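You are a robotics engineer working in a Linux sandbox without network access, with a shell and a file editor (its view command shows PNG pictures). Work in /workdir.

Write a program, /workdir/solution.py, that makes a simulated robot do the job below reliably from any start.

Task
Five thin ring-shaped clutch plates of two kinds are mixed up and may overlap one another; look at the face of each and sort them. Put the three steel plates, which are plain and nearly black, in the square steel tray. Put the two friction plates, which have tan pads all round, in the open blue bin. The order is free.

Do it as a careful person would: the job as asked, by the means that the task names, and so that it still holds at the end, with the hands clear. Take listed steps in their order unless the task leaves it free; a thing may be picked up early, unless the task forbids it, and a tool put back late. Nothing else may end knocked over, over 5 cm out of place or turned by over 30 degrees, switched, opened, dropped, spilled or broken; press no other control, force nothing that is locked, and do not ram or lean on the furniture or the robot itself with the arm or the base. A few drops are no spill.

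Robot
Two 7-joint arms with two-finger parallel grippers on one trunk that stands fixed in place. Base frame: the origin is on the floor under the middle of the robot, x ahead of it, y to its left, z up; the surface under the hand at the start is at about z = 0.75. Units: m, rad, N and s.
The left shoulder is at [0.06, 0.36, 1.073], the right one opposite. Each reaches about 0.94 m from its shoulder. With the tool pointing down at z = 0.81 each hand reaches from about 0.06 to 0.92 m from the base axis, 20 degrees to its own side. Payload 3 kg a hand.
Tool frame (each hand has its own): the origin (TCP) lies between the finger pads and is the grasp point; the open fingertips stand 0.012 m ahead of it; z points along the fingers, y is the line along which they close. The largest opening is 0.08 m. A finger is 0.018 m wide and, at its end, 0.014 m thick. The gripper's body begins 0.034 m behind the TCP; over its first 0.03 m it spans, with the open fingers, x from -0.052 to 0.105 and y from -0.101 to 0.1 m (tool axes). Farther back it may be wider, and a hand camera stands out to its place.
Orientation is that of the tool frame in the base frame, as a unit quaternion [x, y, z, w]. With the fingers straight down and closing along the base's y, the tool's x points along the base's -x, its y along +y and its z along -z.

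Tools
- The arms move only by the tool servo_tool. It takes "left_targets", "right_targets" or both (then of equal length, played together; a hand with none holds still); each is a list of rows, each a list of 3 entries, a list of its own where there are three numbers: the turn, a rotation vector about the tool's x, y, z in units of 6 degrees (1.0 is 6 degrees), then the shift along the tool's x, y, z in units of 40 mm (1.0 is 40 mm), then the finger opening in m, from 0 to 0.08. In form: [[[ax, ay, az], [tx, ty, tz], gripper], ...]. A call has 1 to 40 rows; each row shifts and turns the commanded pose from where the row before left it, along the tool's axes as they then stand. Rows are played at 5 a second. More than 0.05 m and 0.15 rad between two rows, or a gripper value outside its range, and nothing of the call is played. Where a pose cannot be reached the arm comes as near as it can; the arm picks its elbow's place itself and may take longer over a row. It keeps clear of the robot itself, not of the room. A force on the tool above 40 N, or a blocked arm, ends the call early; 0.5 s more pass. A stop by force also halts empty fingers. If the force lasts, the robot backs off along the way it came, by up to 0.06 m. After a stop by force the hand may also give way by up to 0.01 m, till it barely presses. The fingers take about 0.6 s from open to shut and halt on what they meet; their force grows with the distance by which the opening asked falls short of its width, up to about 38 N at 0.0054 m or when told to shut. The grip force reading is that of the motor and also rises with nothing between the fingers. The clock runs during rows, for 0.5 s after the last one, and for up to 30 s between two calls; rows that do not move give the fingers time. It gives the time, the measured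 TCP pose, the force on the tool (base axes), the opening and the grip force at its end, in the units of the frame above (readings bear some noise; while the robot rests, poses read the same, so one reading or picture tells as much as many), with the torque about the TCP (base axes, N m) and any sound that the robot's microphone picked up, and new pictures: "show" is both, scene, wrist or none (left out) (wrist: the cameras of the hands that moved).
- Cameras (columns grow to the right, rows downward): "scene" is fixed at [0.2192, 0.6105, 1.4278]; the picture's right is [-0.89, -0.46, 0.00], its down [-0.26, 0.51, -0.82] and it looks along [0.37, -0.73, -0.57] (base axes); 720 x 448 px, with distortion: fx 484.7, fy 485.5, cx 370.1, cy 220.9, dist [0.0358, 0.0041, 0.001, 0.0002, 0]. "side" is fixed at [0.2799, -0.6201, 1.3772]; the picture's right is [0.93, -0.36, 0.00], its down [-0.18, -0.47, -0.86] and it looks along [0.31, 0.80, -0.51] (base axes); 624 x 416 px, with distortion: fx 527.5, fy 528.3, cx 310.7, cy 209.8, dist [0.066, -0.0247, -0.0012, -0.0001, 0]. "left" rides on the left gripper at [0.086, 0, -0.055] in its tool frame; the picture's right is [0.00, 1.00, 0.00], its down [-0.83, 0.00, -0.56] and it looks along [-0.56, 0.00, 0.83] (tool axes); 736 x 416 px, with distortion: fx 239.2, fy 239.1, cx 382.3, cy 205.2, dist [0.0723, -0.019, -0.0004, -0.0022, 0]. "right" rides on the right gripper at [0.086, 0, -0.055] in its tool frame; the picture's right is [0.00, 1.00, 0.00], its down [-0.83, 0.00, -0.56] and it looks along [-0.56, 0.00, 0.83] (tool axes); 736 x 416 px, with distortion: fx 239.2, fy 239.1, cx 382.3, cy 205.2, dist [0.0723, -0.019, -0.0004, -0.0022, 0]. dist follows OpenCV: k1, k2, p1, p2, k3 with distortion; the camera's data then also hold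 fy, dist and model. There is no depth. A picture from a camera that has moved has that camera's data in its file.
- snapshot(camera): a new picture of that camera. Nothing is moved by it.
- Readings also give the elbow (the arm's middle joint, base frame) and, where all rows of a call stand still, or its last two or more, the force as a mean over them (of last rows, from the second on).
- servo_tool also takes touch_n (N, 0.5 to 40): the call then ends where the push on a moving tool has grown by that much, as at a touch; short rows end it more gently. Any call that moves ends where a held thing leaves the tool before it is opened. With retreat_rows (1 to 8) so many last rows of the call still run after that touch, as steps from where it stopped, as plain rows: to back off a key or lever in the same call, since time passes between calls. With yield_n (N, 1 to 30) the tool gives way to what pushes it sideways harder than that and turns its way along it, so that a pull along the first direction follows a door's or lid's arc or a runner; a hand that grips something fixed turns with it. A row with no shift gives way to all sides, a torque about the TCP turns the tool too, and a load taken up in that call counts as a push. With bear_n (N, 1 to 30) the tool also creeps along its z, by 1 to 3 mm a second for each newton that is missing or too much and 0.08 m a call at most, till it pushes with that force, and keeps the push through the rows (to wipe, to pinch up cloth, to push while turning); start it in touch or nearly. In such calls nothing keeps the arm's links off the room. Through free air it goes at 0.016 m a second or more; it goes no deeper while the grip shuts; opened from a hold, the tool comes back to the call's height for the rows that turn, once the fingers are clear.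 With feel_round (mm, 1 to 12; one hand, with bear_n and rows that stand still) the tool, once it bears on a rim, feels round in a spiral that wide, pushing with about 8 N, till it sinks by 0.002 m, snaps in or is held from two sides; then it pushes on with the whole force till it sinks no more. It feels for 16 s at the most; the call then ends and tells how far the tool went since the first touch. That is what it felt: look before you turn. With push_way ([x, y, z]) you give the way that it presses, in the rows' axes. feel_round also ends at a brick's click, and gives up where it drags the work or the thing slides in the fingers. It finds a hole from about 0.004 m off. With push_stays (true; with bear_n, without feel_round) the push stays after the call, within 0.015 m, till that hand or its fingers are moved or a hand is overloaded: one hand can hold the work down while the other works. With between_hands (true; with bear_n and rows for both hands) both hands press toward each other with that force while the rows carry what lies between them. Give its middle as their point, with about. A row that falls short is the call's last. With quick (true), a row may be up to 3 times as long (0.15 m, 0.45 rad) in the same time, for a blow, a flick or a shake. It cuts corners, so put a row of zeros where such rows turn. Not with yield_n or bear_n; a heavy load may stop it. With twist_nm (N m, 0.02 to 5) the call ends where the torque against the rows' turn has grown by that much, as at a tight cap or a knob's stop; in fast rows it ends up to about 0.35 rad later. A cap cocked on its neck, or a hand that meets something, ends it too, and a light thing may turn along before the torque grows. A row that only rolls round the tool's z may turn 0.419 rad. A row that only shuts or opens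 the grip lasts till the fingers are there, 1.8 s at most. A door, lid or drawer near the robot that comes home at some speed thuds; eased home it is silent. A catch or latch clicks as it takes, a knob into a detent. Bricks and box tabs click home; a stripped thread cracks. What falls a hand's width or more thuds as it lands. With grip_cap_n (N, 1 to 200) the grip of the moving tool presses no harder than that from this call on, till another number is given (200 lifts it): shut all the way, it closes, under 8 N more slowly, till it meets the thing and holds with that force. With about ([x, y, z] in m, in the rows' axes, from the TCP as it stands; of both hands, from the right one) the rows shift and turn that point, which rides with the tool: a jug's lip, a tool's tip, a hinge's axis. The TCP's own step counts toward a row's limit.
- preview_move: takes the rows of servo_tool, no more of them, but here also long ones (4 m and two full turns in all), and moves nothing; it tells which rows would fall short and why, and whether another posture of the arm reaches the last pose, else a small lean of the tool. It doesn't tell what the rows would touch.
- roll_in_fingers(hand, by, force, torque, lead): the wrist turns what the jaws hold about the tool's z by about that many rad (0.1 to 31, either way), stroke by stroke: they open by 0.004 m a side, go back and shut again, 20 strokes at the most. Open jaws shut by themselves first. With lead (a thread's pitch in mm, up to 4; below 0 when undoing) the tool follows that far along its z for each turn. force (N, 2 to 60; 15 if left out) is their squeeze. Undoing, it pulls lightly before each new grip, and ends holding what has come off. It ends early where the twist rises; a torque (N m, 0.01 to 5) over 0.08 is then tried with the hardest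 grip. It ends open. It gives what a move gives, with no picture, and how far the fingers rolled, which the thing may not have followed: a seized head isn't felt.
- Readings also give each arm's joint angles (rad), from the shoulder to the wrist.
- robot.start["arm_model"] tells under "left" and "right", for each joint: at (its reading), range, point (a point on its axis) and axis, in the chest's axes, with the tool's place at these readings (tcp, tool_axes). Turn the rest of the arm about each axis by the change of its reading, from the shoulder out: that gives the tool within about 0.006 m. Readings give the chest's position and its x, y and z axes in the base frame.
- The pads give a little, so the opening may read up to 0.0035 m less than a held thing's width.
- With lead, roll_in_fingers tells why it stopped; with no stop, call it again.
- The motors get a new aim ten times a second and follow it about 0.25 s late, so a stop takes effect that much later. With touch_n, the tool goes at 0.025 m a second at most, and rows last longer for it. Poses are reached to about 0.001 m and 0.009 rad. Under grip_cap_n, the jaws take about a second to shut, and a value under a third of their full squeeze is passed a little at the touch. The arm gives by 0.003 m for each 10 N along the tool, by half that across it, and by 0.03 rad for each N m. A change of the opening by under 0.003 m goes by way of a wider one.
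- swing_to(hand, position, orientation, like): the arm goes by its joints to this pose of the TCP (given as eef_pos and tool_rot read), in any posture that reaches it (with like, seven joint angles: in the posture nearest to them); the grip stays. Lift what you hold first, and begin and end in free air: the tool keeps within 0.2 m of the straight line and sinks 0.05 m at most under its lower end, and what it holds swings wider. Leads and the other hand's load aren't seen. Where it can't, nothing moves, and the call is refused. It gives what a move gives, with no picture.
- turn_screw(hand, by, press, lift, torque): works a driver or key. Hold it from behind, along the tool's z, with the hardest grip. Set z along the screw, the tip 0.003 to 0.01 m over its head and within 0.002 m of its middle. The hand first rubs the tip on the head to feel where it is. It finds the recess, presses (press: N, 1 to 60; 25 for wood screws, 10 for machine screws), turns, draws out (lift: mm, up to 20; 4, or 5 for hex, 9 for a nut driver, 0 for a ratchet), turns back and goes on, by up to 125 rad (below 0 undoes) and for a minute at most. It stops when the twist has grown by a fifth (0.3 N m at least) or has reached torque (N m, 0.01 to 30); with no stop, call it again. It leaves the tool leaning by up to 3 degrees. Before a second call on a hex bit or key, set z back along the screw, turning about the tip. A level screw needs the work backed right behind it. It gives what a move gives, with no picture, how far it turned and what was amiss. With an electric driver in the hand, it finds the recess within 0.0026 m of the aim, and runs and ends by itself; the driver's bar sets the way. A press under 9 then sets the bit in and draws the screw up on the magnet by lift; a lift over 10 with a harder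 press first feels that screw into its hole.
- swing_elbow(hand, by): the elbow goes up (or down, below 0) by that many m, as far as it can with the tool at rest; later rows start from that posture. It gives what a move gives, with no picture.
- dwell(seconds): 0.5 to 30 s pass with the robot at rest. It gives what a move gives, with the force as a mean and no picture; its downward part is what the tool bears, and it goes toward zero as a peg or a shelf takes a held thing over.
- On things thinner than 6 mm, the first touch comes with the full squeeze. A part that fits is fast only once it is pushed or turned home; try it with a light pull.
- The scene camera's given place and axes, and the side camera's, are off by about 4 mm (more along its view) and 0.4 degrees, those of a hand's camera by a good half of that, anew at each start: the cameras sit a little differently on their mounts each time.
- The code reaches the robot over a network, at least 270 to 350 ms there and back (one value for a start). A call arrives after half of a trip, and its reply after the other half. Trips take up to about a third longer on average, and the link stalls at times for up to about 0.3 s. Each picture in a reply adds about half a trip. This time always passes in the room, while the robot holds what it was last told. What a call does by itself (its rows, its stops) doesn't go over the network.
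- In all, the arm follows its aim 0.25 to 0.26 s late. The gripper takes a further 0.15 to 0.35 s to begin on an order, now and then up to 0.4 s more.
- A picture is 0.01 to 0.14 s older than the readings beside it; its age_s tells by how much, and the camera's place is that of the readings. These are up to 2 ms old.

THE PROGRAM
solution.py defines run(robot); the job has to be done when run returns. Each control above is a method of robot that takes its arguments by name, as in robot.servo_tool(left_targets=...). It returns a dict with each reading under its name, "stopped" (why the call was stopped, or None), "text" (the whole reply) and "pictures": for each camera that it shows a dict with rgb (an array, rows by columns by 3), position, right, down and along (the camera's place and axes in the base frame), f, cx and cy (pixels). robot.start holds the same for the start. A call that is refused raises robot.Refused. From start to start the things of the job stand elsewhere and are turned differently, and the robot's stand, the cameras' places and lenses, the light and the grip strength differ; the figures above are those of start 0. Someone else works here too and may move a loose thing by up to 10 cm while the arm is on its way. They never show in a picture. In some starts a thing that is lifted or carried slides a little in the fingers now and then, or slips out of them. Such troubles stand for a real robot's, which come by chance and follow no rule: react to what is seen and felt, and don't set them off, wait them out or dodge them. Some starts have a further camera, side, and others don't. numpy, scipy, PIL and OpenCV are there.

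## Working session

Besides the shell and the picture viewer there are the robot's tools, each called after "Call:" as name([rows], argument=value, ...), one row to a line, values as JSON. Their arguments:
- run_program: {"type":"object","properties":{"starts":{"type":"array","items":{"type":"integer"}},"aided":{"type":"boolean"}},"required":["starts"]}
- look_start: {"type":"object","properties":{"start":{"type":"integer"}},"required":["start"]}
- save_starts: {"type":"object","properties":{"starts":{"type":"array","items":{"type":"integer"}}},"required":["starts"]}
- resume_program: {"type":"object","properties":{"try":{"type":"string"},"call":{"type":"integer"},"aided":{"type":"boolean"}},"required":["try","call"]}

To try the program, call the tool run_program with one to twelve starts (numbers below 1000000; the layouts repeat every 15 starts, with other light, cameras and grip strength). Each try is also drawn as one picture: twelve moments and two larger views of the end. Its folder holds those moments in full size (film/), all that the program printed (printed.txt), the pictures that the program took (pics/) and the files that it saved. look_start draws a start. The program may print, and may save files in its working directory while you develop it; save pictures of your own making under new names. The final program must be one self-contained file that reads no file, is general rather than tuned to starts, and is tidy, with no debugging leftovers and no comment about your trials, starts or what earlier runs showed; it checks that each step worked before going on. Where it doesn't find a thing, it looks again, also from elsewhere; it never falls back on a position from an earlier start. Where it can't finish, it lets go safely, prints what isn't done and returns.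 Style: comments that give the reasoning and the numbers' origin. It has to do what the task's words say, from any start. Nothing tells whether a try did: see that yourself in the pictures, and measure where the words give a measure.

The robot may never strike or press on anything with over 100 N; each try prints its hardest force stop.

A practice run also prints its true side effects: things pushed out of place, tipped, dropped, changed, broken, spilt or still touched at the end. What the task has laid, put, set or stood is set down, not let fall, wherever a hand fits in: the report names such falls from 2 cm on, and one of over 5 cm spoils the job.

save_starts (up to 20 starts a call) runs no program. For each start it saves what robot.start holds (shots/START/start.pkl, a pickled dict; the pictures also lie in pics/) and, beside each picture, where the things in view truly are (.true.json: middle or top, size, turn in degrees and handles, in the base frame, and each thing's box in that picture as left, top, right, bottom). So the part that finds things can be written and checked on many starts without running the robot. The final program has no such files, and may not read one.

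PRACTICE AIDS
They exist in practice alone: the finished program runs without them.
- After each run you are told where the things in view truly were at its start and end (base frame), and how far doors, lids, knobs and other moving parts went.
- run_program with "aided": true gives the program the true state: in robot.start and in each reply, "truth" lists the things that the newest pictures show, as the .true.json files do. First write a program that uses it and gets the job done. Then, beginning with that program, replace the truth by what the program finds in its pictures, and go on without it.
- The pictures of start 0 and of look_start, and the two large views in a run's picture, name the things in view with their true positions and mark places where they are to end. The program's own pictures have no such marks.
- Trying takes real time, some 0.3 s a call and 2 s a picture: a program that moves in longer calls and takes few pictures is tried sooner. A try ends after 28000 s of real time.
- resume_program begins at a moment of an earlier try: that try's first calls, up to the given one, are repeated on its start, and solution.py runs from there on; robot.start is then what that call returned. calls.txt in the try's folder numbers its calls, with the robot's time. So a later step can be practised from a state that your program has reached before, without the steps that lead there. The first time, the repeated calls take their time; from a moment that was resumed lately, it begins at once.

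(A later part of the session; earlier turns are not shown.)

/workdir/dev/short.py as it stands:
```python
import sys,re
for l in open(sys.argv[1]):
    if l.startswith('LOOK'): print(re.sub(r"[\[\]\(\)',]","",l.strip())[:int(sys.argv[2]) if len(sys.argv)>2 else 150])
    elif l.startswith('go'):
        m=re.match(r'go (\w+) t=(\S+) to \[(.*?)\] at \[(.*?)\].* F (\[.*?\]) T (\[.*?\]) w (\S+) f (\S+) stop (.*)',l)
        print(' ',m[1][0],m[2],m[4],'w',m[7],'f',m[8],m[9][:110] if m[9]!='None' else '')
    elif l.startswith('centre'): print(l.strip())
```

```bash
cd /workdir && for s in 2 4 8 9 10 11 12 13 7; do echo == $s; grep -v LOOK runs/009_start$s/log.txt | grep -B1 -A0 -E "go left.* err.* w 0.0(5|79|80).*" | grep -A1 "0.755\] at" | grep -v '^--' | grep -A1 -E "w 0.03[4-7]" | grep -v '^--' | sed -e 's/stop.*//' -e 's/to \[[^]]*\]//' | cut -c8-190; done
```

```text
== 2
 t=18.7  at [ 0.5002 -0.1098  0.7625] err [1.2 0.2 7.5] rot [0.23 0.11 0.23] F [1.2, -0.7, 0.4] T [-0.03, -0.03, -0.02] w 0.0353 f 0.0 
 t=24.6  at [ 0.4988 -0.1096  0.7626] err [-1.4  0.2  0.1] rot [0.23 0.11 0.23] F [-0.2, -0.4, 0.0] T [-0.04, -0.02, 0.0] w 0.0529 f 0.0 
 t=109.1  at [ 0.497  -0.0107  0.7625] err [-2.  -0.7  7.5] rot [-0.11  0.11  0.23] F [0.3, -0.3, 0.4] T [0.0, 0.0, 0.01] w 0.0356 f 0.0 
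 t=115.0  at [ 0.4969 -0.0106  0.7625] err [-0.1  0.1  0. ] rot [-0.11  0.11  0.23] F [0.9, 0.6, 0.3] T [-0.04, -0.01, 0.0] w 0.0531 f 0.1 
 t=198.1  at [0.5    0.091  0.7623] err [1.  1.  7.3] rot [-0.11  0.11 -0.23] F [0.0, -0.3, -0.9] T [0.0, 0.01, -0.02] w 0.0362 f 0.0 
 t=204.0  at [0.5    0.0911 0.7624] err [0.  0.1 0.1] rot [-0.11  0.11 -0.23] F [-0.4, -0.2, 0.4] T [-0.01, 0.0, 0.0] w 0.0536 f 0.1 
== 4
 t=18.9  at [ 0.4998 -0.0601  0.7623] err [ 0.8 -0.1  7.3] rot [ 0.    0.   -0.23] F [0.1, 0.4, 0.2] T [0.0, -0.02, 0.02] w 0.0358 f 0.0 
 t=24.8  at [ 0.5005 -0.0601  0.7624] err [0.7 0.  0.1] rot [ 0.    0.11 -0.23] F [-0.3, -0.7, 0.8] T [0.03, -0.01, 0.01] w 0.0532 f 0.1 
 t=110.2  at [0.5002 0.0413 0.7624] err [1.2 1.3 7.4] rot [ 0.11 -0.11  0.  ] F [0.0, 0.8, 0.1] T [0.0, -0.02, -0.03] w 0.0359 f 0.1 
 t=116.0  at [0.5002 0.0413 0.7624] err [0. 0. 0.] rot [ 0.11 -0.11  0.  ] F [-0.7, 0.4, -0.9] T [-0.01, -0.01, -0.02] w 0.0529 f 0.1 
 t=200.8  at [0.4989 0.1444 0.7623] err [-0.1  4.4  7.3] rot [-0.11  0.11  0.  ] F [-0.2, 0.2, -0.1] T [0.03, 0.0, -0.02] w 0.0365 f 0.1 
 t=206.6  at [0.4989 0.1444 0.7623] err [0. 0. 0.] rot [-0.11  0.11  0.  ] F [-0.4, -0.1, 0.5] T [-0.06, 0.02, 0.02] w 0.0535 f 0.0 
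== 8
 t=20.3  at [ 0.4988 -0.0598  0.7623] err [-0.2  0.2  7.3] rot [0.   0.23 0.  ] F [0.6, 0.5, 0.1] T [0.01, -0.06, -0.02] w 0.0354 f 0.1 
 t=26.2  at [ 0.4988 -0.0598  0.7623] err [0. 0. 0.] rot [0.   0.23 0.  ] F [0.1, -0.3, -0.2] T [0.04, -0.01, -0.01] w 0.054 f 0.0 
 t=109.3  at [0.4975 0.0396 0.7624] err [-1.5 -0.4  7.4] rot [0.11 0.   0.  ] F [-0.7, 0.7, -0.9] T [-0.01, 0.01, -0.01] w 0.0362 f 0.0 
 t=115.2  at [0.4975 0.0395 0.7624] err [ 0.  -0.1  0. ] rot [0.11 0.   0.  ] F [0.1, 0.1, -0.1] T [0.03, 0.01, -0.02] w 0.0546 f 0.1 
 t=231.3  at [0.5004 0.1613 0.7622] err [-0.6  0.3  7.2] rot [0.   0.11 0.34] F [-0.7, -0.4, -0.7] T [0.01, 0.04, 0.01] w 0.0355 f 0.1 
 t=234.6  at [0.5004 0.1613 0.7622] err [0. 0. 0.] rot [0.   0.11 0.34] F [-1.0, 0.2, 1.2] T [0.07, 0.0, 0.02] w 0.0799 f 0.1 
 t=267.3  at [0.5028 0.1428 0.7623] err [-0.2 -0.2  7.3] rot [0.   0.23 0.  ] F [0.1, -0.4, -1.0] T [0.0, 0.01, -0.05] w 0.0363 f 0.1 
 t=273.2  at [0.503  0.1429 0.7624] err [0.2 0.1 0.1] rot [0.   0.23 0.46] F [-0.4, -1.0, -0.3] T [-0.05, -0.01, 0.01] w 0.055 f 0.0 
== 9
 t=19.1  at [ 0.4994 -0.1107  0.7624] err [ 0.4 -0.7  7.4] rot [ 0.   -0.11 -0.23] F [0.3, 0.4, 0.2] T [0.03, 0.0, 0.02] w 0.0356 f 0.0 
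 t=25.0  at [ 0.4999 -0.1099  0.7624] err [0.5 0.8 0. ] rot [ 0.   -0.23 -0.11] F [-0.8, -0.4, 0.4] T [0.0, -0.01, 0.0] w 0.054 f 0.0 
 t=109.6  at [ 0.4954 -0.0124  0.7622] err [-3.6 -2.4  7.2] rot [0.11 0.34 0.11] F [-0.1, -0.1, -0.1] T [-0.01, 0.0, 0.01] w 0.0363 f 0.0 
 t=115.5  at [ 0.4955 -0.0125  0.7622] err [ 0.1 -0.1  0. ] rot [0.11 0.34 0.11] F [0.3, 0.0, 0.2] T [0.01, -0.04, -0.04] w 0.0546 f 0.1 
 t=198.8  at [0.4984 0.0916 0.7625] err [-0.6  1.6  7.5] rot [0.   0.23 0.23] F [0.6, 0.7, 0.6] T [0.02, 0.01, -0.01] w 0.036 f 0.1 
 t=204.7  at [0.4985 0.0917 0.7625] err [0.1 0.1 0. ] rot [0.   0.23 0.23] F [-0.1, 0.0, -0.5] T [-0.02, 0.01, -0.02] w 0.0541 f 0.1 
== 10
 t=20.2  at [ 0.5493 -0.16    0.7623] err [0.3 0.  7.3] rot [0.   0.   0.11] F [-0.1, 0.3, 1.1] T [-0.04, 0.02, -0.03] w 0.0355 f 0.1 
 t=26.1  at [ 0.5494 -0.16    0.7623] err [0.1 0.  0. ] rot [0.   0.   0.11] F [-0.3, 0.5, 0.3] T [-0.03, 0.0, -0.01] w 0.0534 f 0.0 
 t=113.3  at [ 0.5506 -0.0606  0.7623] err [ 1.6 -0.6  7.3] rot [ 0.23  0.34 -0.46] F [0.4, -0.1, 0.1] T [-0.01, 0.01, 0.0] w 0.0363 f 0.1 
 t=119.3  at [ 0.5506 -0.0606  0.7624] err [0.  0.  0.1] rot [ 0.23  0.34 -0.46] F [-0.2, -0.1, -0.5] T [-0.03, 0.0, -0.01] w 0.0534 f 0.0 
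 t=204.0  at [0.5494 0.0409 0.7624] err [0.4 0.9 7.4] rot [ 0.11  0.23 -0.34] F [-0.3, 0.2, -0.7] T [0.02, -0.04, 0.02] w 0.0358 f 0.0 
 t=210.0  at [0.5495 0.0408 0.7624] err [ 0.1 -0.1  0. ] rot [ 0.11  0.23 -0.34] F [-0.4, 1.0, -0.3] T [-0.03, 0.01, 0.0] w 0.0537 f 0.1 
== 11
 t=18.8  at [ 0.4987 -0.1603  0.7624] err [-0.3 -0.3  7.4] rot [0.   0.23 0.11] F [0.7, 0.6, 0.9] T [-0.01, 0.03, 0.0] w 0.0361 f 0.1 
 t=24.7  at [ 0.4987 -0.1603  0.7625] err [0.  0.  0.1] rot [0.   0.23 0.11] F [0.1, -0.4, 0.0] T [-0.03, 0.0, -0.03] w 0.0535 f 0.2 
 t=109.6  at [ 0.4947 -0.0578  0.7624] err [-4.3  2.2  7.4] rot [0.   0.46 0.23] F [-0.1, -0.2, 0.6] T [0.0, 0.0, 0.01] w 0.0366 f 0.1 
 t=115.4  at [ 0.4945 -0.0587  0.7624] err [-0.2 -0.9  0. ] rot [0.   0.46 0.34] F [0.4, 0.3, -0.6] T [0.03, -0.04, -0.01] w 0.0538 f 0.0 
 t=199.3  at [0.4967 0.0401 0.7624] err [-2.3  0.1  7.4] rot [0.11 0.57 0.46] F [-0.1, 0.4, -1.0] T [0.05, 0.01, -0.02] w 0.0362 f 0.1 
 t=205.1  at [0.4969 0.0401 0.7629] err [0.2 0.  0.5] rot [0.23 0.69 0.46] F [0.9, -0.1, 1.5] T [-0.07, 0.09, 0.01] w 0.0548 f 0.0 
== 12
 t=20.7  at [ 0.5493 -0.1095  0.7624] err [0.3 0.5 7.4] rot [ 0.11 -0.11  0.  ] F [-0.7, 0.0, 0.4] T [-0.02, -0.01, -0.01] w 0.036 f 0.0 
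 t=26.6  at [ 0.5493 -0.1096  0.7624] err [ 0.  -0.1  0. ] rot [ 0.23 -0.11 -0.11] F [-0.4, -0.7, -0.7] T [0.01, -0.02, -0.01] w 0.0541 f 0.0 
 t=114.4  at [ 0.5476 -0.0112  0.7624] err [-1.4 -1.2  7.4] rot [ 0.11  0.34 -0.11] F [-0.8, -0.3, 0.3] T [-0.01, 0.02, -0.02] w 0.0361 f 0.1 
 t=120.3  at [ 0.5476 -0.0112  0.7625] err [0.  0.  0.1] rot [ 0.11  0.34 -0.11] F [-0.9, 1.1, -0.2] T [0.01, 0.01, -0.01] w 0.0542 f 0.1 
 t=206.6  at [0.5485 0.0918 0.7625] err [-0.5  1.8  7.5] rot [0.11 0.34 0.11] F [-0.6, -0.2, -0.1] T [0.03, 0.0, 0.03] w 0.0356 f 0.3 
 t=208.6  at [0.5487 0.0917 0.7624] err [ 0.2 -0.1 -0.1] rot [0.   0.23 0.34] F [-0.8, 0.0, 1.2] T [-0.05, -0.03, -0.02] w 0.0797 f 0.1 
 t=242.2  at [0.5511 0.1123 0.7625] err [-0.9  0.3  7.5] rot [0.23 0.   0.34] F [-0.1, 0.9, -0.1] T [0.02, -0.01, 0.0] w 0.0359 f 0.0 
 t=248.1  at [0.5508 0.1127 0.7625] err [-0.3  0.4  0. ] rot [0.11 0.   0.34] F [0.3, -0.4, 0.5] T [0.0, 0.02, -0.01] w 0.0547 f 0.1 
== 13
 t=19.8  at [ 0.5492 -0.1101  0.7621] err [ 0.2 -0.1  7.1] rot [0.   0.   0.11] F [0.2, -0.1, 1.0] T [0.0, 0.01, 0.02] w 0.0364 f 0.1 
 t=25.8  at [ 0.5489 -0.1099  0.7621] err [-0.3  0.2  0. ] rot [0.11 0.   0.11] F [1.0, 0.2, -0.4] T [-0.06, -0.03, -0.02] w 0.053 f 0.0 
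 t=113.4  at [ 0.5454 -0.008   0.7626] err [-3.6  2.   7.6] rot [-0.34  0.11  0.46] F [0.2, -0.2, 0.4] T [0.03, 0.04, 0.03] w 0.0354 f 0.0 
 t=119.4  at [ 0.5454 -0.0079  0.7626] err [0.  0.1 0. ] rot [-0.34  0.11  0.46] F [-0.5, 0.9, 0.0] T [-0.01, -0.03, -0.04] w 0.0535 f 0.0 
 t=206.3  at [0.5458 0.0902 0.7625] err [-3.2  0.2  7.5] rot [-0.23  0.23  0.23] F [-0.5, 1.2, -0.3] T [0.02, -0.04, 0.0] w 0.0363 f 0.0 
 t=207.8  at [0.5462 0.0889 0.7643] err [ 0.4 -1.3  1.8] rot [0.23 0.23 0.34] F [-1.2, 2.0, 5.5] T [-0.24, 0.04, -0.06] w 0.0799 f 0.0 
 t=241.9  at [0.5486 0.0774 0.7625] err [-0.4  1.4  7.5] rot [-0.46  0.11  0.11] F [0.2, 0.4, -0.4] T [0.03, -0.02, 0.01] w 0.0365 f 0.0 
 t=247.9  at [0.5487 0.0775 0.7626] err [0.1 0.1 0.1] rot [-0.46  0.11  0.11] F [-0.7, -0.4, -0.4] T [-0.01, -0.03, 0.03] w 0.0543 f 0.0 
== 7
 t=20.6  at [ 0.5502 -0.1593  0.7622] err [1.2 0.7 7.2] rot [0.   0.11 0.11] F [0.3, -0.4, 0.6] T [-0.01, -0.01, 0.0] w 0.0362 f 0.1 
 t=26.5  at [ 0.5493 -0.1601  0.7622] err [-0.9 -0.8  0. ] rot [0.   0.23 0.  ] F [-0.4, 0.0, 0.2] T [-0.02, 0.01, 0.03] w 0.0543 f 0.0 
 t=110.6  at [ 0.5562 -0.059   0.7629] err [7.2 1.  7.9] rot [-0.11 -2.98  0.  ] F [0.4, -0.3, 0.2] T [0.0, 0.02, 0.04] w 0.036 f 0.1 
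 t=116.5  at [ 0.5552 -0.059   0.764 ] err [-1.   0.   1.1] rot [ 0.11 -3.21  0.  ] F [-0.3, 0.0, 2.1] T [-0.12, -0.08, 0.0] w 0.0541 f 0.0 
 t=164.7  at [ 0.5537 -0.0288  0.7656] err [-1.3  1.2 10.6] rot [ 0.23 -2.86  0.  ] F [-1.0, 0.3, 0.6] T [-0.02, 0.01, 0.03] w 0.0364 f 0.2 
 t=167.6  at [ 0.5536 -0.0293  0.7651] err [-0.1 -0.5 -0.5] rot [-0.23 -2.98  0.  ] F [0.4, -0.4, -0.2] T [-0.01, 0.0, -0.01] w 0.0797 f 0.1 
 t=255.6  at [ 0.5517 -0.0152  0.7628] err [-2.3 -2.2  7.8] rot [-0.11 -2.86  0.46] F [-0.1, 0.4, 0.2] T [-0.01, -0.01, 0.02] w 0.0355 f 0.2 
 t=261.4  at [ 0.5518 -0.0151  0.7628] err [0.1 0.1 0. ] rot [-0.11 -2.86  0.46] F [0.0, 0.1, -0.5] T [0.0, -0.01, -0.01] w 0.0544 f 0.1 
```

```bash
cd /workdir && python3 dev/short.py runs/009_start7/log.txt 260 | sed -n 22,100p | sed -e 's/parts [-0-9. ]*//' -e 's/soaki [-0-9. ]*//' | cut -c1-200
```

```text
  l 43.7 0.7668 0.0796 0.7663 w 0.0543 f 0.1 stopped in row 14 (left hand): the force on the tool changed by as much as was asked; the commanded pose now l
  l 45.5 0.7674 0.0798 0.7664 w 0.0399 f 0.2 
  l 48.4 0.7667 0.0804 0.9592 w 0.0399 f 0.0 
  l 50.3 0.7654 0.0811 0.9581 w 0.0798 f 0.0 
LOOK aftertray 50.3 frict 0.549 -0.11 0.754 -90.0 2 clutc 0.549 -0.06 0.754 -90.0 3 frict 0.549 -0.01 0.753 -90.0 2 clutc 0.549 0.04 0.751 -90.0 0 clutc 0.767 0.08 0.755 -90.0 0 
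  l 54.8 0.4893 0.4211 1.1045 w 0.0798 f 0.1 
  r 58.1  0.5783 -0.0871  0.9619 w 0.08 f 0.0 
LOOK mid 58.1 frict 0.549 -0.11 0.754 -90.0 2 clutc 0.549 -0.06 0.754 -90.0 3 frict 0.549 -0.01 0.753 -90.0 2 clutc 0.549 0.04 0.751 -90.0 0 clutc 0.767 0.08 0.755 -90.0 0 
  r 60.7  0.547  -0.1566  0.832  w 0.0261 f 0.1 
LOOK hover 60.7 frict 0.549 -0.11 0.754 -90.0 2 clutc 0.549 -0.06 0.754 -90.0 3 frict 0.549 -0.01 0.753 -90.0 2 clutc 0.549 0.04 0.751 -90.0 0 clutc 0.767 0.08 0.755 -90.0 0 
  r 63.2  0.5481 -0.1542  0.7762 w 0.0261 f 0.1 
LOOK low 63.2 frict 0.549 -0.11 0.754 -90.0 2 clutc 0.549 -0.06 0.754 -90.0 3 frict 0.549 -0.01 0.753 -90.0 2 clutc 0.549 0.04 0.751 -90.0 0 clutc 0.767 0.08 0.755 -90.0 0 
  r 67.8  0.5474 -0.1556  0.7623 w 0.0261 f 0.0 stopped in row 16 (right hand): the force on the tool changed by as much as was asked; the commanded pose now 
  r 69.3  0.5474 -0.1556  0.7624 w 0.0102 f 41.6 
  r 71.1  0.5472 -0.1552  0.7826 w 0.0102 f 41.7 
LOOK held 71.1 frict 0.546 -0.106 0.774 -87.0 2 clutc 0.549 -0.06 0.754 -90.0 3 frict 0.549 -0.01 0.753 -90.0 2 clutc 0.549 0.04 0.751 -90.0 0 clutc 0.767 0.08 0.755 -90.0 0 
  r 74.2  0.5643 -0.1552  0.9127 w 0.0102 f 42.6 
LOOK via 74.2 frict 0.563 -0.106 0.904 -87.0 2 clutc 0.549 -0.06 0.754 -90.0 3 frict 0.549 -0.01 0.753 -90.0 2 clutc 0.549 0.04 0.751 -90.0 0 clutc 0.767 0.08 0.755 -90.0 0 
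  r 77.3  0.7097 -0.2426  0.9178 w 0.0091 f 42.1 
LOOK overbin 77.3 frict 0.706 -0.194 0.907 -80.0 0 clutc 0.549 -0.06 0.754 -90.0 3 frict 0.549 -0.01 0.753 -90.0 2 clutc 0.549 0.04 0.751 -90.0 0 clutc 0.767 0.08 0.755 -90.0 0 
  r 80.6  0.7185 -0.2362  0.9394 w 0.009 f 41.5 
LOOK tilted 80.6 frict 0.708 -0.21 0.899 -62.0 43 clutc 0.549 -0.06 0.754 -90.0 3 frict 0.549 -0.01 0.753 -90.0 2 clutc 0.549 0.04 0.751 -90.0 0 clutc 0.767 0.08 0.755 -90.0 0 
  r 83.2  0.7195 -0.233   0.88   w 0.0091 f 42.1 
LOOK inbin 83.2 frict 0.709 -0.207 0.839 -62.0 43 clutc 0.549 -0.06 0.754 -90.0 3 frict 0.549 -0.01 0.753 -90.0 2 clutc 0.549 0.04 0.751 -90.0 0 clutc 0.767 0.08 0.755 -90.0 0 
  r 85.7  0.7209 -0.2331  0.8451 w 0.0091 f 41.7 
  r 88.6  0.722  -0.2333  0.832  w 0.0091 f 42.5 stopped in row 10 (right hand): the force on the tool changed by as much as was asked; the commanded pose now 
centre [ 0.71148828 -0.20702633  0.79165093]
  r 90.1  0.7219 -0.2331  0.8321 w 0.0207 f 0.1 
  r 93.2  0.7205 -0.2323  0.9903 w 0.0207 f 0.1 
  r 96.0  0.715  -0.1807  0.9784 w 0.0801 f 0.1 
LOOK afterbin 96.0 frict 0.715 -0.219 0.755 -65.0 0 clutc 0.549 -0.06 0.754 -90.0 3 frict 0.549 -0.01 0.753 -90.0 2 clutc 0.549 0.04 0.751 -90.0 0 clutc 0.767 0.08 0.755 -90.0 0 
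  r 99.6  0.5005 -0.4208  1.1193 w 0.0801 f 0.0 
  l 103.5  0.5767 -0.0381  0.9467 w 0.0798 f 0.1 
LOOK mid 103.5 frict 0.715 -0.219 0.755 -65.0 0 clutc 0.549 -0.06 0.754 -90.0 3 frict 0.549 -0.01 0.753 -90.0 2 clutc 0.549 0.04 0.751 -90.0 0 clutc 0.767 0.08 0.755 -90.0 0 
  l 106.0  0.5514 -0.0587  0.8147 w 0.036 f 0.1 
LOOK hover 106.0 frict 0.715 -0.219 0.755 -65.0 0 clutc 0.549 -0.06 0.754 -90.0 3 frict 0.549 -0.01 0.753 -90.0 2 clutc 0.549 0.04 0.751 -90.0 0 clutc 0.767 0.08 0.755 -90.0 0 
  l 108.5  0.5562 -0.0585  0.7629 w 0.0359 f 0.1 
LOOK low 108.5 frict 0.715 -0.219 0.755 -65.0 0 clutc 0.549 -0.06 0.754 -90.0 3 frict 0.549 -0.01 0.753 -90.0 2 clutc 0.549 0.04 0.751 -90.0 0 clutc 0.767 0.08 0.755 -90.0 0 
  l 110.6  0.5562 -0.059   0.7629 w 0.036 f 0.1 stopped in row 3 (left hand): the force on the tool changed by as much as was asked; the commanded pose now li
  l 116.5  0.5552 -0.059   0.764  w 0.0541 f 0.0 
  l 118.4  0.5542 -0.0587  0.782  w 0.0542 f 0.0 
LOOK held 118.4 frict 0.715 -0.219 0.755 -65.0 0 clutc 0.548 -0.058 0.772 -89.0 4 frict 0.549 -0.01 0.753 -90.0 2 clutc 0.549 0.04 0.751 -90.0 0 clutc 0.767 0.08 0.755 -90.0 0 
  l 120.4  0.5648 -0.0594  0.811  w 0.0801 f 0.0 
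  l 123.0 0.5642 0.0909 0.8134 w 0.0801 f 0.2 
LOOK via 123.0 frict 0.715 -0.219 0.755 -65.0 0 clutc 0.555 -0.03 0.755 -103.0 2 frict 0.55 -0.01 0.753 -90.0 2 clutc 0.549 0.04 0.751 -90.0 0 clutc 0.767 0.08 0.755 -90.0 0 
  l 126.4 0.7632 0.0909 0.8232 w 0.0801 f 0.1 
LOOK overtray 126.4 frict 0.715 -0.219 0.755 -65.0 0 clutc 0.555 -0.03 0.755 -103.0 2 frict 0.55 -0.01 0.753 -90.0 2 clutc 0.549 0.04 0.751 -90.0 0 clutc 0.767 0.08 0.755 -90.0 0 
  l 128.3 0.7649 0.0924 0.7946 w 0.0801 f 0.0 
  l 132.9 0.7661 0.0928 0.7688 w 0.0801 f 0.1 
  l 134.3 0.7662 0.093  0.7687 w 0.0402 f 0.8 
  l 137.4 0.7548 0.0909 0.9713 w 0.0397 f 0.1 
  l 139.4 0.756  0.0917 0.9724 w 0.0801 f 0.1 
LOOK aftertray 139.4 frict 0.715 -0.219 0.755 -65.0 0 clutc 0.555 -0.03 0.755 -103.0 2 frict 0.55 -0.01 0.753 -90.0 2 clutc 0.549 0.04 0.751 -90.0 0 clutc 0.768 0.07 0.755 -90.0 0 
  l 143.8 0.481  0.4197 1.1193 w 0.0801 f 0.0 
  r 147.7 0.5772 0.0089 0.9585 w 0.0801 f 0.1 
LOOK mid 147.7 frict 0.715 -0.219 0.755 -65.0 0 clutc 0.555 -0.03 0.755 -103.0 2 frict 0.55 -0.01 0.753 -90.0 2 clutc 0.549 0.04 0.751 -90.0 0 clutc 0.768 0.07 0.755 -90.0 0 
  r 151.9  0.5002 -0.4213  1.1194 w 0.0801 f 0.0 
  l 155.6  0.5739 -0.0091  0.9619 w 0.0801 f 0.1 
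LOOK mid 155.6 frict 0.715 -0.219 0.755 -65.0 0 clutc 0.555 -0.03 0.755 -103.0 2 frict 0.55 -0.01 0.753 -90.0 2 clutc 0.549 0.04 0.751 -90.0 0 clutc 0.768 0.07 0.755 -90.0 0 
  l 158.3  0.5513 -0.03    0.8316 w 0.0364 f 0.1 
LOOK hover 158.3 frict 0.715 -0.219 0.755 -65.0 0 clutc 0.555 -0.03 0.755 -103.0 2 frict 0.55 -0.01 0.753 -90.0 2 clutc 0.549 0.04 0.751 -90.0 0 clutc 0.768 0.07 0.755 -90.0 0 
  l 160.7  0.5526 -0.0278  0.7781 w 0.0364 f 0.0 
LOOK low 160.7 frict 0.715 -0.219 0.755 -65.0 0 clutc 0.555 -0.03 0.755 -103.0 2 frict 0.55 -0.01 0.753 -90.0 2 clutc 0.549 0.04 0.751 -90.0 0 clutc 0.768 0.07 0.755 -90.0 0 
  l 164.7  0.5537 -0.0288  0.7656 w 0.0364 f 0.2 stopped in row 13 (left hand): the force on the tool changed by as much as was asked; the commanded pose now l
  l 167.6  0.5536 -0.0293  0.7651 w 0.0797 f 0.1 
  l 169.5  0.553  -0.0288  0.7852 w 0.0797 f 0.0 
LOOK held 169.5 frict 0.715 -0.219 0.755 -65.0 0 frict 0.549 -0.013 0.753 -90.0 2 clutc 0.555 -0.009 0.756 -110.0 2 clutc 0.549 0.04 0.751 -90.0 0 clutc 0.768 0.07 0.755 -90.0 0 
  l 171.4  0.5635 -0.0297  0.8112 w 0.0797 f 0.0 
  l 173.7 0.5644 0.0917 0.8116 w 0.0797 f 0.1 
LOOK via 173.7 frict 0.715 -0.219 0.755 -65.0 0 frict 0.549 -0.013 0.753 -90.0 2 clutc 0.555 -0.009 0.756 -110.0 2 clutc 0.549 0.04 0.751 -90.0 0 clutc 0.768 0.07 0.755 -90.0 0 
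  l 177.5 0.7657 0.0921 0.8224 w 0.0797 f 0.0 
LOOK overtray 177.5 frict 0.715 -0.219 0.755 -65.0 0 frict 0.549 -0.013 0.753 -90.0 2 clutc 0.555 -0.009 0.756 -110.0 2 clutc 0.549 0.04 0.751 -90.0 0 clutc 0.768 0.07 0.755 -90.0 0 
  l 180.0 0.7676 0.1032 0.7922 w 0.0797 f 0.1 
  l 184.6 0.7685 0.1035 0.7669 w 0.0798 f 0.4 
  l 186.2 0.7684 0.1037 0.7668 w 0.0397 f 0.1 
  l 189.3 0.7577 0.103  0.9719 w 0.0397 f 0.0 
  l 191.3 0.7581 0.1021 0.9715 w 0.0795 f 0.1 
LOOK aftertray 191.3 frict 0.715 -0.219 0.755 -65.0 0 frict 0.549 -0.013 0.753 -90.0 2 clutc 0.555 -0.009 0.756 -110.0 2 clutc 0.549 0.04 0.751 -90.0 0 clutc 0.768 0.07 0.755 -90.0 0 
  l 195.6 0.4822 0.4195 1.1192 w 0.0795 f 0.1 
```

```bash
cd /workdir && cat > dev/pm.py <<'E'
import sys,cv2,pickle,numpy as np
out=sys.argv[1]; cols=int(sys.argv[2]); ims=[]
for f in sys.argv[3:]:
    d=pickle.load(open(f,'rb')); p=d['pic'] if 'pic' in d else d
    im=np.ascontiguousarray(p['rgb'][:,:,::-1]); c=np.zeros((416,736,3),np.uint8); c[:min(416,im.shape[0]),:min(736,im.shape[1])]=im[:416,:736]
    cv2.putText(c,f[-34:],(5,410),0,0.5,(0,255,255),1); ims.append(c)
while len(ims)%cols: ims.append(ims[0]*0)
cv2.imwrite(out,np.vstack([np.hstack(ims[i:i+cols]) for i in range(0,len(ims),cols)]))
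E
python3 dev/pm.py m_a.png 2 runs/009_start10/v00* runs/009_start10/v01* runs/009_start10/v02* runs/009_start10/v03* runs/009_start10/v06* runs/009_start10/v07* runs/009_start10/v08* runs/009_start10/v09*
python3 dev/pm.py m_b.png 2 runs/009_start10/v10* runs/009_start10/v12* runs/009_start10/v13* runs/009_start10/v14* runs/009_start10/v15* runs/009_start10/v16* runs/009_start10/v17* runs/009_start10/v4[12]_end*
```

```text
(no output)
```

View /workdir/m_a.png

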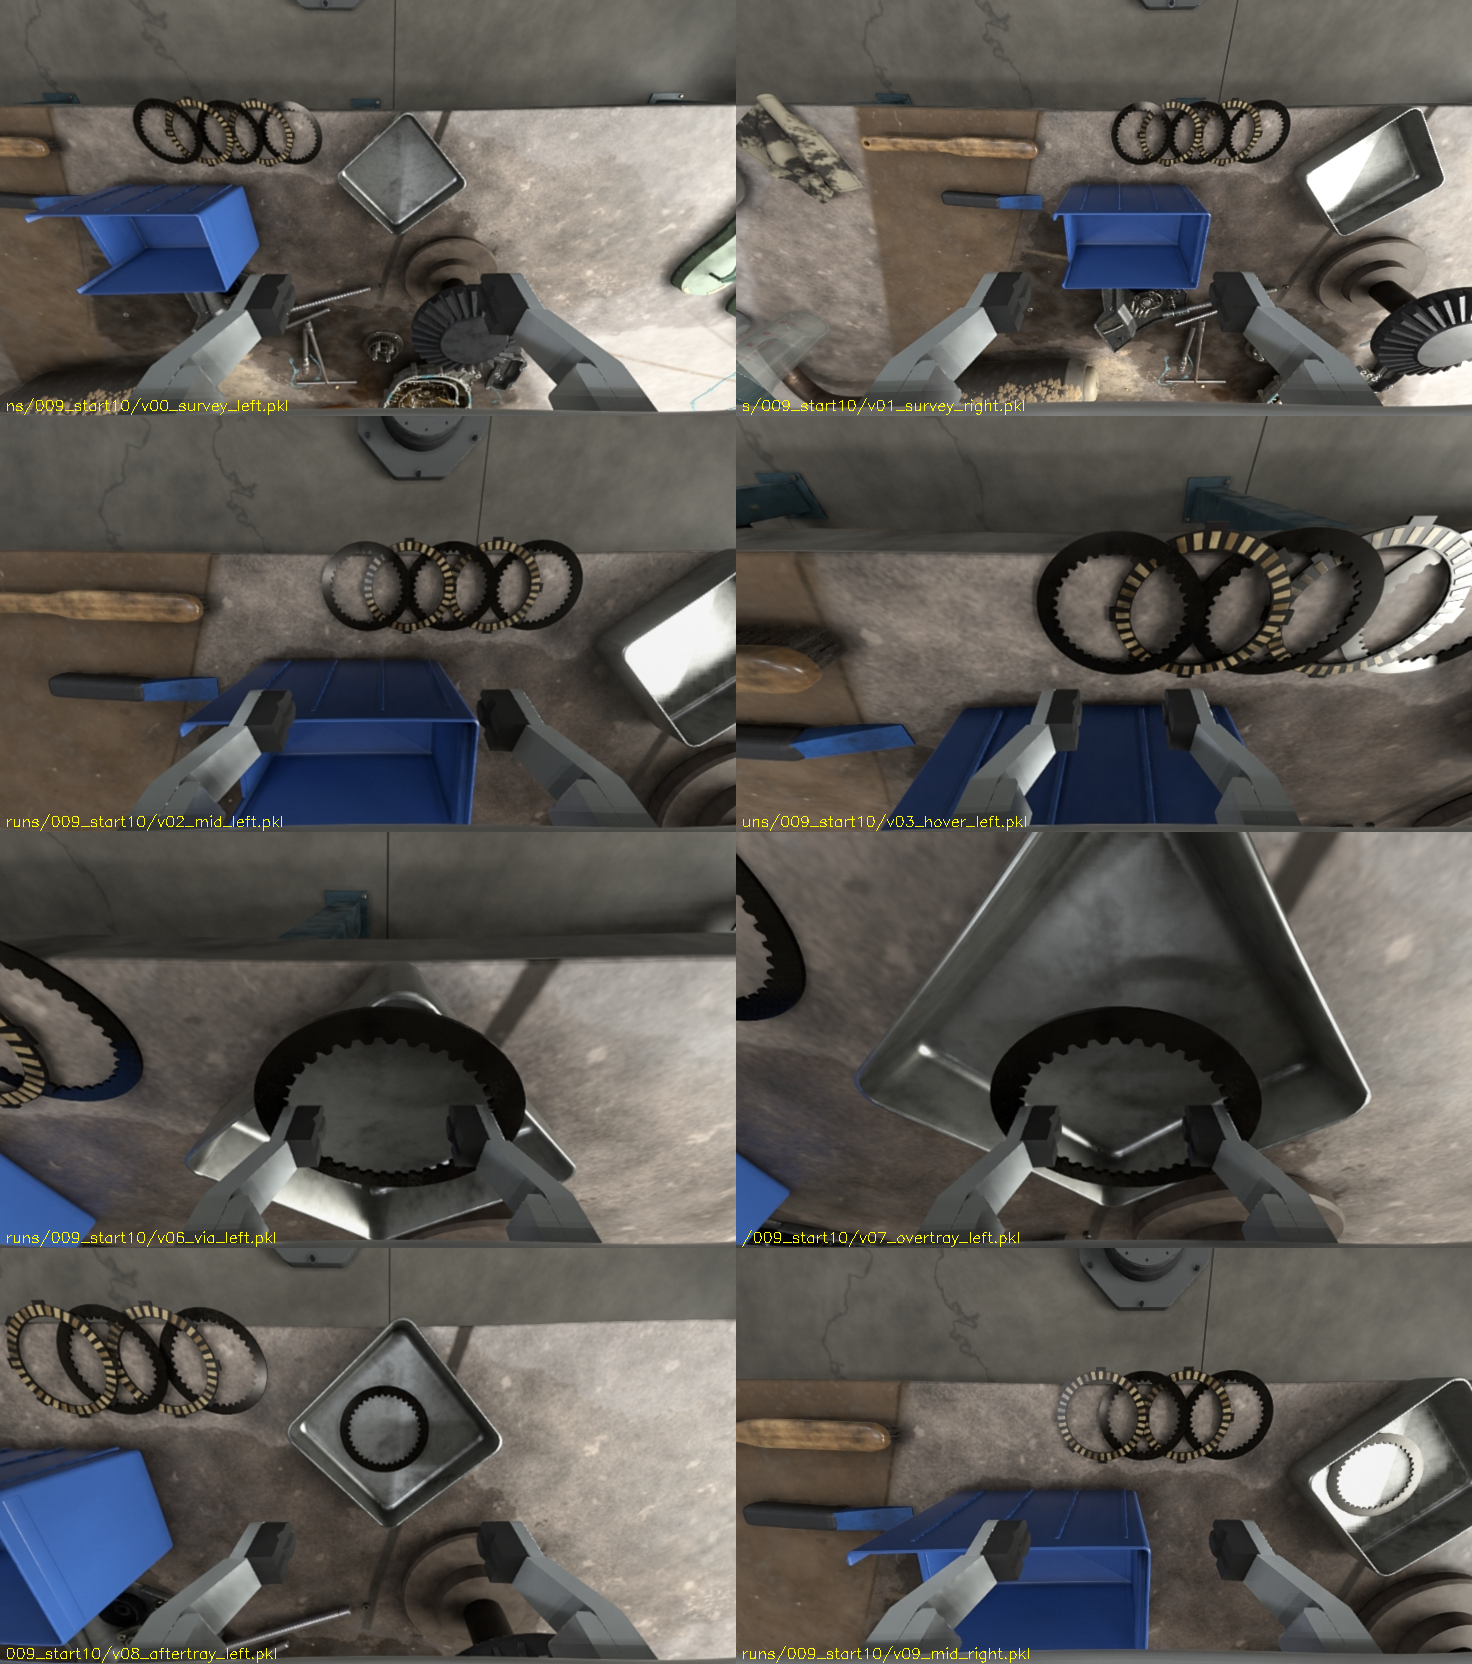

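View /workdir/m_b.png

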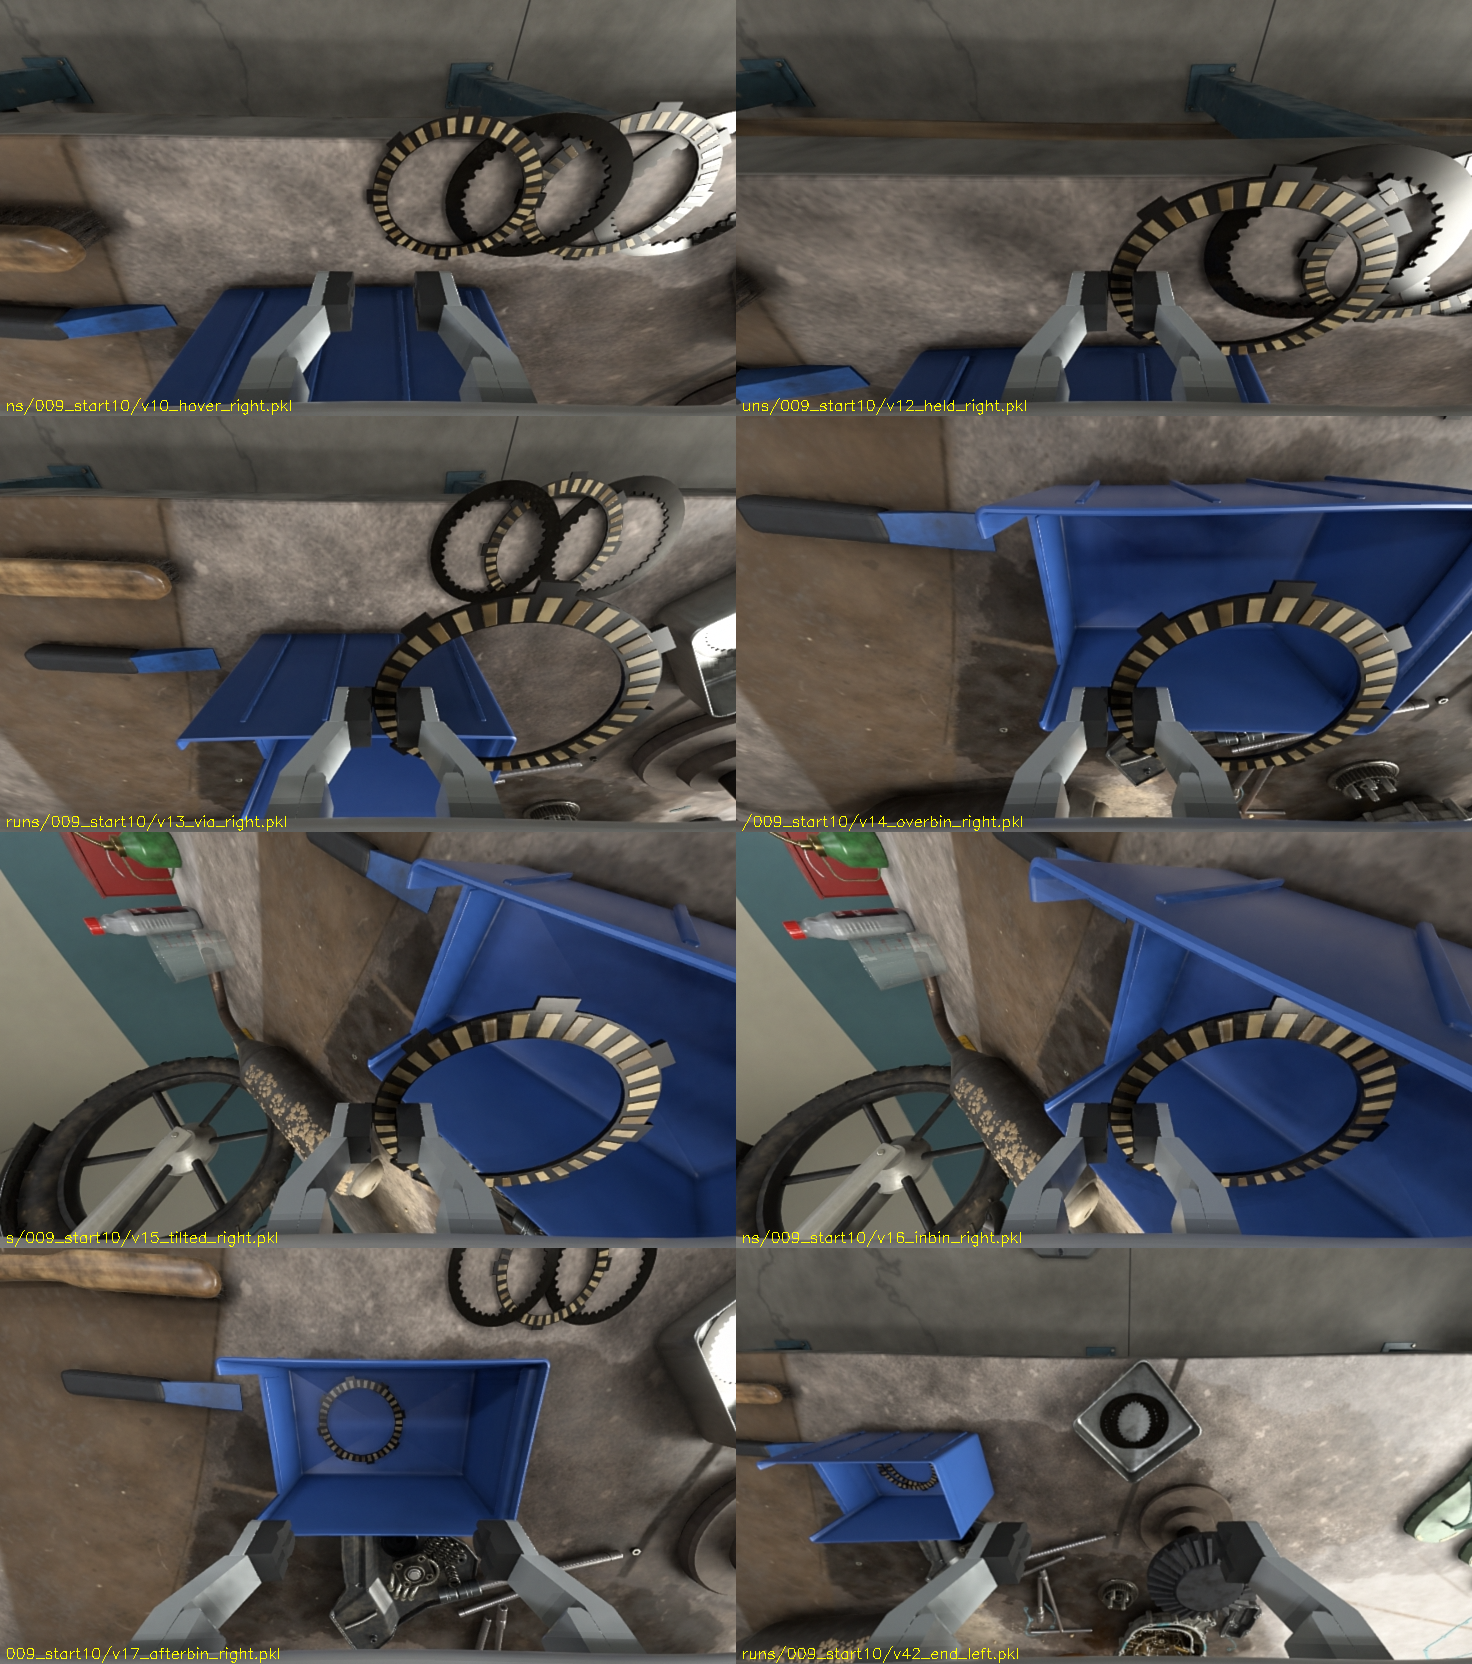

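```bash
cd /workdir && for s in 12 13 2; do grep -n "LOOK mid" runs/009_start$s/log.txt | cut -c1-20 | sed -n 5p; done; for s in 12 13 2; do echo $s; awk '$2>190 && $2<203' runs/009_start$s/calls.txt | tr '\n' ';'; echo; done
cat > dev/base3.py <<'E'
import numpy as np, cv2, pickle
from scipy.spatial.transform import Rotation as Rot
DOWN = np.array([[-1.,0,0],[0,1,0],[0,0,-1]])
def Rz(a): return Rot.from_rotvec([0,0,np.radians(a)]).as_matrix()
def Ry(a): return Rot.from_rotvec([0,np.radians(a),0]).as_matrix()
def Rx(a): return Rot.from_rotvec([np.radians(a),0,0]).as_matrix()
LOG=[]
def log(*a): LOG.append(' '.join(map(str,a))); open('log.txt','w').write('\n'.join(LOG)+'\n')
class B:
    def __init__(s, robot):
        s.r=robot; s.last=robot.start
        if 'left_eef_pos' not in s.last: s.last=robot.dwell(seconds=0.5)
        s.grip={h:min(0.08,max(0,s.last[h+'_grip_width'])) for h in ('left','right')}; s.n=0
    def pose(s,h):
        return np.array(s.last[h+'_eef_pos']), Rot.from_quat(s.last[h+'_tool_rot']).as_matrix()
    def rows(s,h,rows,**k):
        s.last=s.r.servo_tool(**{h+'_targets':rows},show='none',**k); s.grip[h]=rows[-1][2]
        q,Q=s.pose(h)
        log(f"go {h} t={s.last['clock']} to [0] at {q} err 0 rot 0 F {s.last[h+'_contact_force']} T {s.last[h+'_wrist_torque']} w {s.last[h+'_grip_width']} f {s.last[h+'_finger_force']} stop {s.last['stopped']}")
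    def go(s,h,p1=None,R1=None,g=None,step=0.04,turn=0.12,still=0,**k):
        p,R=s.pose(h)
        p1=p if p1 is None else np.array(p1,float); R1=R if R1 is None else R1
        if g is not None: s.grip[h]=g
        rv=Rot.from_matrix(R.T@R1).as_rotvec()
        n=int(max(1,np.ceil(np.linalg.norm(p1-p)/step),np.ceil(np.linalg.norm(rv)/turn)))
        w=np.ones(n)
        if n>2 and 'touch_n' not in k: w=np.r_[1/3,2/3,np.ones(n-2),2/3,1/3]
        w=w/w.sum(); rows=[]
        for f in w:
            rows.append([list(map(float,rv*f/np.radians(6))),list(map(float,R.T@(p1-p)*f/0.04)),float(s.grip[h])])
            R=R@Rot.from_rotvec(rv*f).as_matrix()
        rows+=[[[0,0,0],[0,0,0],float(s.grip[h])]]*still
        while rows:
            s.last=s.r.servo_tool(**{h+'_targets':rows[:40]},show='none',**k); rows=rows[40:]
            if s.last['stopped']: break
        q,Q=s.pose(h)
        log(f"go {h} t={s.last['clock']} to {np.round(p1,4)} at {q} err {np.round((q-p1)*1000,1)} rot {np.degrees(Rot.from_matrix(R1.T@Q).as_rotvec()).round(2)} F {s.last[h+'_contact_force']} T {s.last[h+'_wrist_torque']} w {s.last[h+'_grip_width']} f {s.last[h+'_finger_force']} stop {s.last['stopped']}")
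        return s.last
E
cat > dev/e8.py <<'E'
def run(robot):
    b=B(robot); h='left'; Z=[0,0,0]
    def plate(p):
        T=robot.snapshot(camera=h)['truth']
        return min([t for t in T if t['name']=='steel clutch plate'],key=lambda t:np.linalg.norm(t['centre']-np.array(p)))
    p,_=b.pose(h); home=np.array(plate(p)['centre']); home[0]+=0.01; c=home.copy()
    b.go(h,[p[0],p[1],0.83],DOWN,0.036)
    rng=np.random.default_rng(1)
    for rep in range(3):
      for var in ('cap12','steps55','steps55press','steps80press'):
        c=np.array(plate(c)['centre']); off=np.r_[rng.choice([-0.003,0.003],2),0]
        b.go(h,[c[0]+off[0],c[1]+off[1],0.772],DOWN,0.036,step=0.02)
        b.go(h,[c[0]+off[0],c[1]+off[1],0.755],DOWN,step=0.001,touch_n=3)
        t0=b.last['clock']
        if 'press' in var: b.rows(h,[[Z,[0,0,0.0015/0.04],0.036]],grip_cap_n=200)
        F=b.last[h+'_contact_force'][2]
        if var=='cap12': b.rows(h,[[Z,Z,0.08]],grip_cap_n=12)
        else: b.rows(h,[[Z,Z,g] for g in (0.041,0.046,0.0505,0.055)+((0.06,0.08) if '80' in var else ())],grip_cap_n=200)
        w0=b.last[h+'_grip_width']; t1=b.last['clock']; p,_=b.pose(h)
        b.go(h,[home[0],p[1],0.785],DOWN,step=0.007)
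        b.go(h,[home[0],home[1]-0.08,0.785],DOWN); b.go(h,[home[0],home[1],0.785],DOWN)
        p,R=b.pose(h); t=plate(p)
        print(var,off[:2],'F',F,'dt',round(t1-t0,1),'w',w0,b.last[h+'_grip_width'],(R.T@(t['centre']-p)*1000).round(1),t['tilt'])
        b.go(h,[home[0],home[1],0.768],DOWN,step=0.01)
        b.go(h,[home[0],home[1],0.755],DOWN,step=0.001,touch_n=3)
        b.go(h,g=0.036); b.go(h,[home[0],home[1],0.80],DOWN)
E
cat dev/base3.py dev/e8.py > solution.py
```

```text
103:LOOK mid 196.8 [
103:LOOK mid 196.4 [
103:LOOK mid 189.4 [
12
98 190.2 s snapshot;99 193.7 s servo_tool;100 196.8 s servo_tool;101 197.2 s snapshot;102 199.6 s servo_tool;103 200.0 s snapshot;104 202.1 s servo_tool;105 202.5 s snapshot;
13
99 193.1 s servo_tool;100 196.4 s servo_tool;101 196.9 s snapshot;102 199.2 s servo_tool;103 199.6 s snapshot;104 201.7 s servo_tool;105 202.2 s snapshot;
2
102 192.0 s servo_tool;103 192.3 s snapshot;104 194.3 s servo_tool;105 194.6 s snapshot;106 198.1 s servo_tool;
```

Call:
resume_program(try="009_start12", call=102, aided=true)

```text
start 12: the program ran to its end; ended at 492 s after 152 calls; force stops 1, the hardest at 40 N; side effects: worn friction plate was let fall 3 cm into its place; worn friction plate was let fall 3 cm into its place; picture: runs/010_start12/film.png
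truly, at the start (base frame, m): steel clutch plate middle [0.549, -0.11, 0.754], turned -90.0 degrees; steel soaking tray middle [0.723, 0.154, 0.77], turned 174.0 degrees; worn friction plate middle [0.549, -0.06, 0.754], turned -90.0 degrees; parts bin middle [0.715, -0.131, 0.812], turned 0.0 degrees; steel clutch plate middle [0.549, -0.01, 0.754], turned -90.0 degrees; worn friction plate middle [0.549, 0.04, 0.753], turned -90.0 degrees; steel clutch plate middle [0.549, 0.09, 0.751], turned -90.0 degrees; low round stool middle [0.866, 0.403, 0.833], turned -90.0 degrees; wire brush middle [0.565, -0.42, 0.77], turned 88.0 degrees
truly, at the end (base frame, m): steel clutch plate middle [0.724, 0.143, 0.755], turned -90.0 degrees; steel soaking tray middle [0.723, 0.152, 0.77], turned 174.0 degrees; worn friction plate middle [0.712, -0.16, 0.755], turned -73.0 degrees; parts bin middle [0.715, -0.131, 0.812], turned 0.0 degrees; steel clutch plate middle [0.726, 0.151, 0.757], turned -91.0 degrees; worn friction plate middle [0.715, -0.173, 0.758], turned -73.0 degrees; steel clutch plate middle [0.556, 0.094, 0.751], turned -77.0 degrees; wire brush middle [0.565, -0.42, 0.77], turned 88.0 degrees; used clutch spring middle [0.888, -0.057, 0.762], turned -123.0 degrees; used clutch spring middle [0.898, -0.041, 0.762], turned -123.0 degrees; used clutch spring middle [0.908, -0.025, 0.762], turned -123.0 degrees; small nut middle [0.904, 0.243, 0.752], turned -80.0 degrees; oil spinner cup middle [0.885, -0.106, 0.76], turned -90.0 degrees; socket extension bar middle [0.944, 0.102, 0.763], turned -90.0 degrees; blue plastic scraper middle [0.674, -0.394, 0.761], turned 85.0 degrees; used clutch spring middle [0.94, -0.027, 0.77], turned -90.0 degrees
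cap12 [-0.003  0.003] F 0.6 dt 6.0 w 0.0548 0.0796 [12.4 23.4 33.4] 0
steps55 [0.003 0.003] F -0.1 dt 2.1 w 0.0526 0.0526 [ 2.7 -0.3 10.8] 0
steps55press [-0.003 -0.003] F 5.0 dt 3.6 w 0.0525 0.0525 [-2.6  0.3 10.9] 0
steps80press [0.003 0.003] F 3.9 dt 13.6 w 0.0553 0.0803 [ 2.2 -9.7 33.6] 0
cap12 [-0.003 -0.003] F 1.5 dt 2.1 w 0.0798 0.0799 [-1.2 -0.3 35.2] 0
steps55 [ 0.003 -0.003] F 0.9 dt 1.7 w 0.0522 0.0526 [ 1.6  0.3 11.6] 1
steps55press [-0.003  0.003] F 2.7 dt 3.3 w 0.0529 0.0529 [-0.6 -0.2 11.8] 0
steps80press [-0.003 -0.003] F 4.5 dt 13.6 w 0.0549 0.0549 [-2.2  0.1 11.7] 1
cap12 [0.003 0.003] F -0.3 dt 5.9 w 0.0547 0.0547 [ 2.3  0.4 11.4] 1
steps55 [-0.003 -0.003] F -0.7 dt 2.0 w 0.0526 0.0523 [-0.7  0.4 11.6] 0
steps55press [0.003 0.003] F 8.1 dt 3.7 w 0.0528 0.0528 [ 3.7  0.  11. ] 0
steps80press [0.003 0.003] F 2.1 dt 2.7 w 0.0462 0.0799 [ 2.6  4.7 34.1] 0
```

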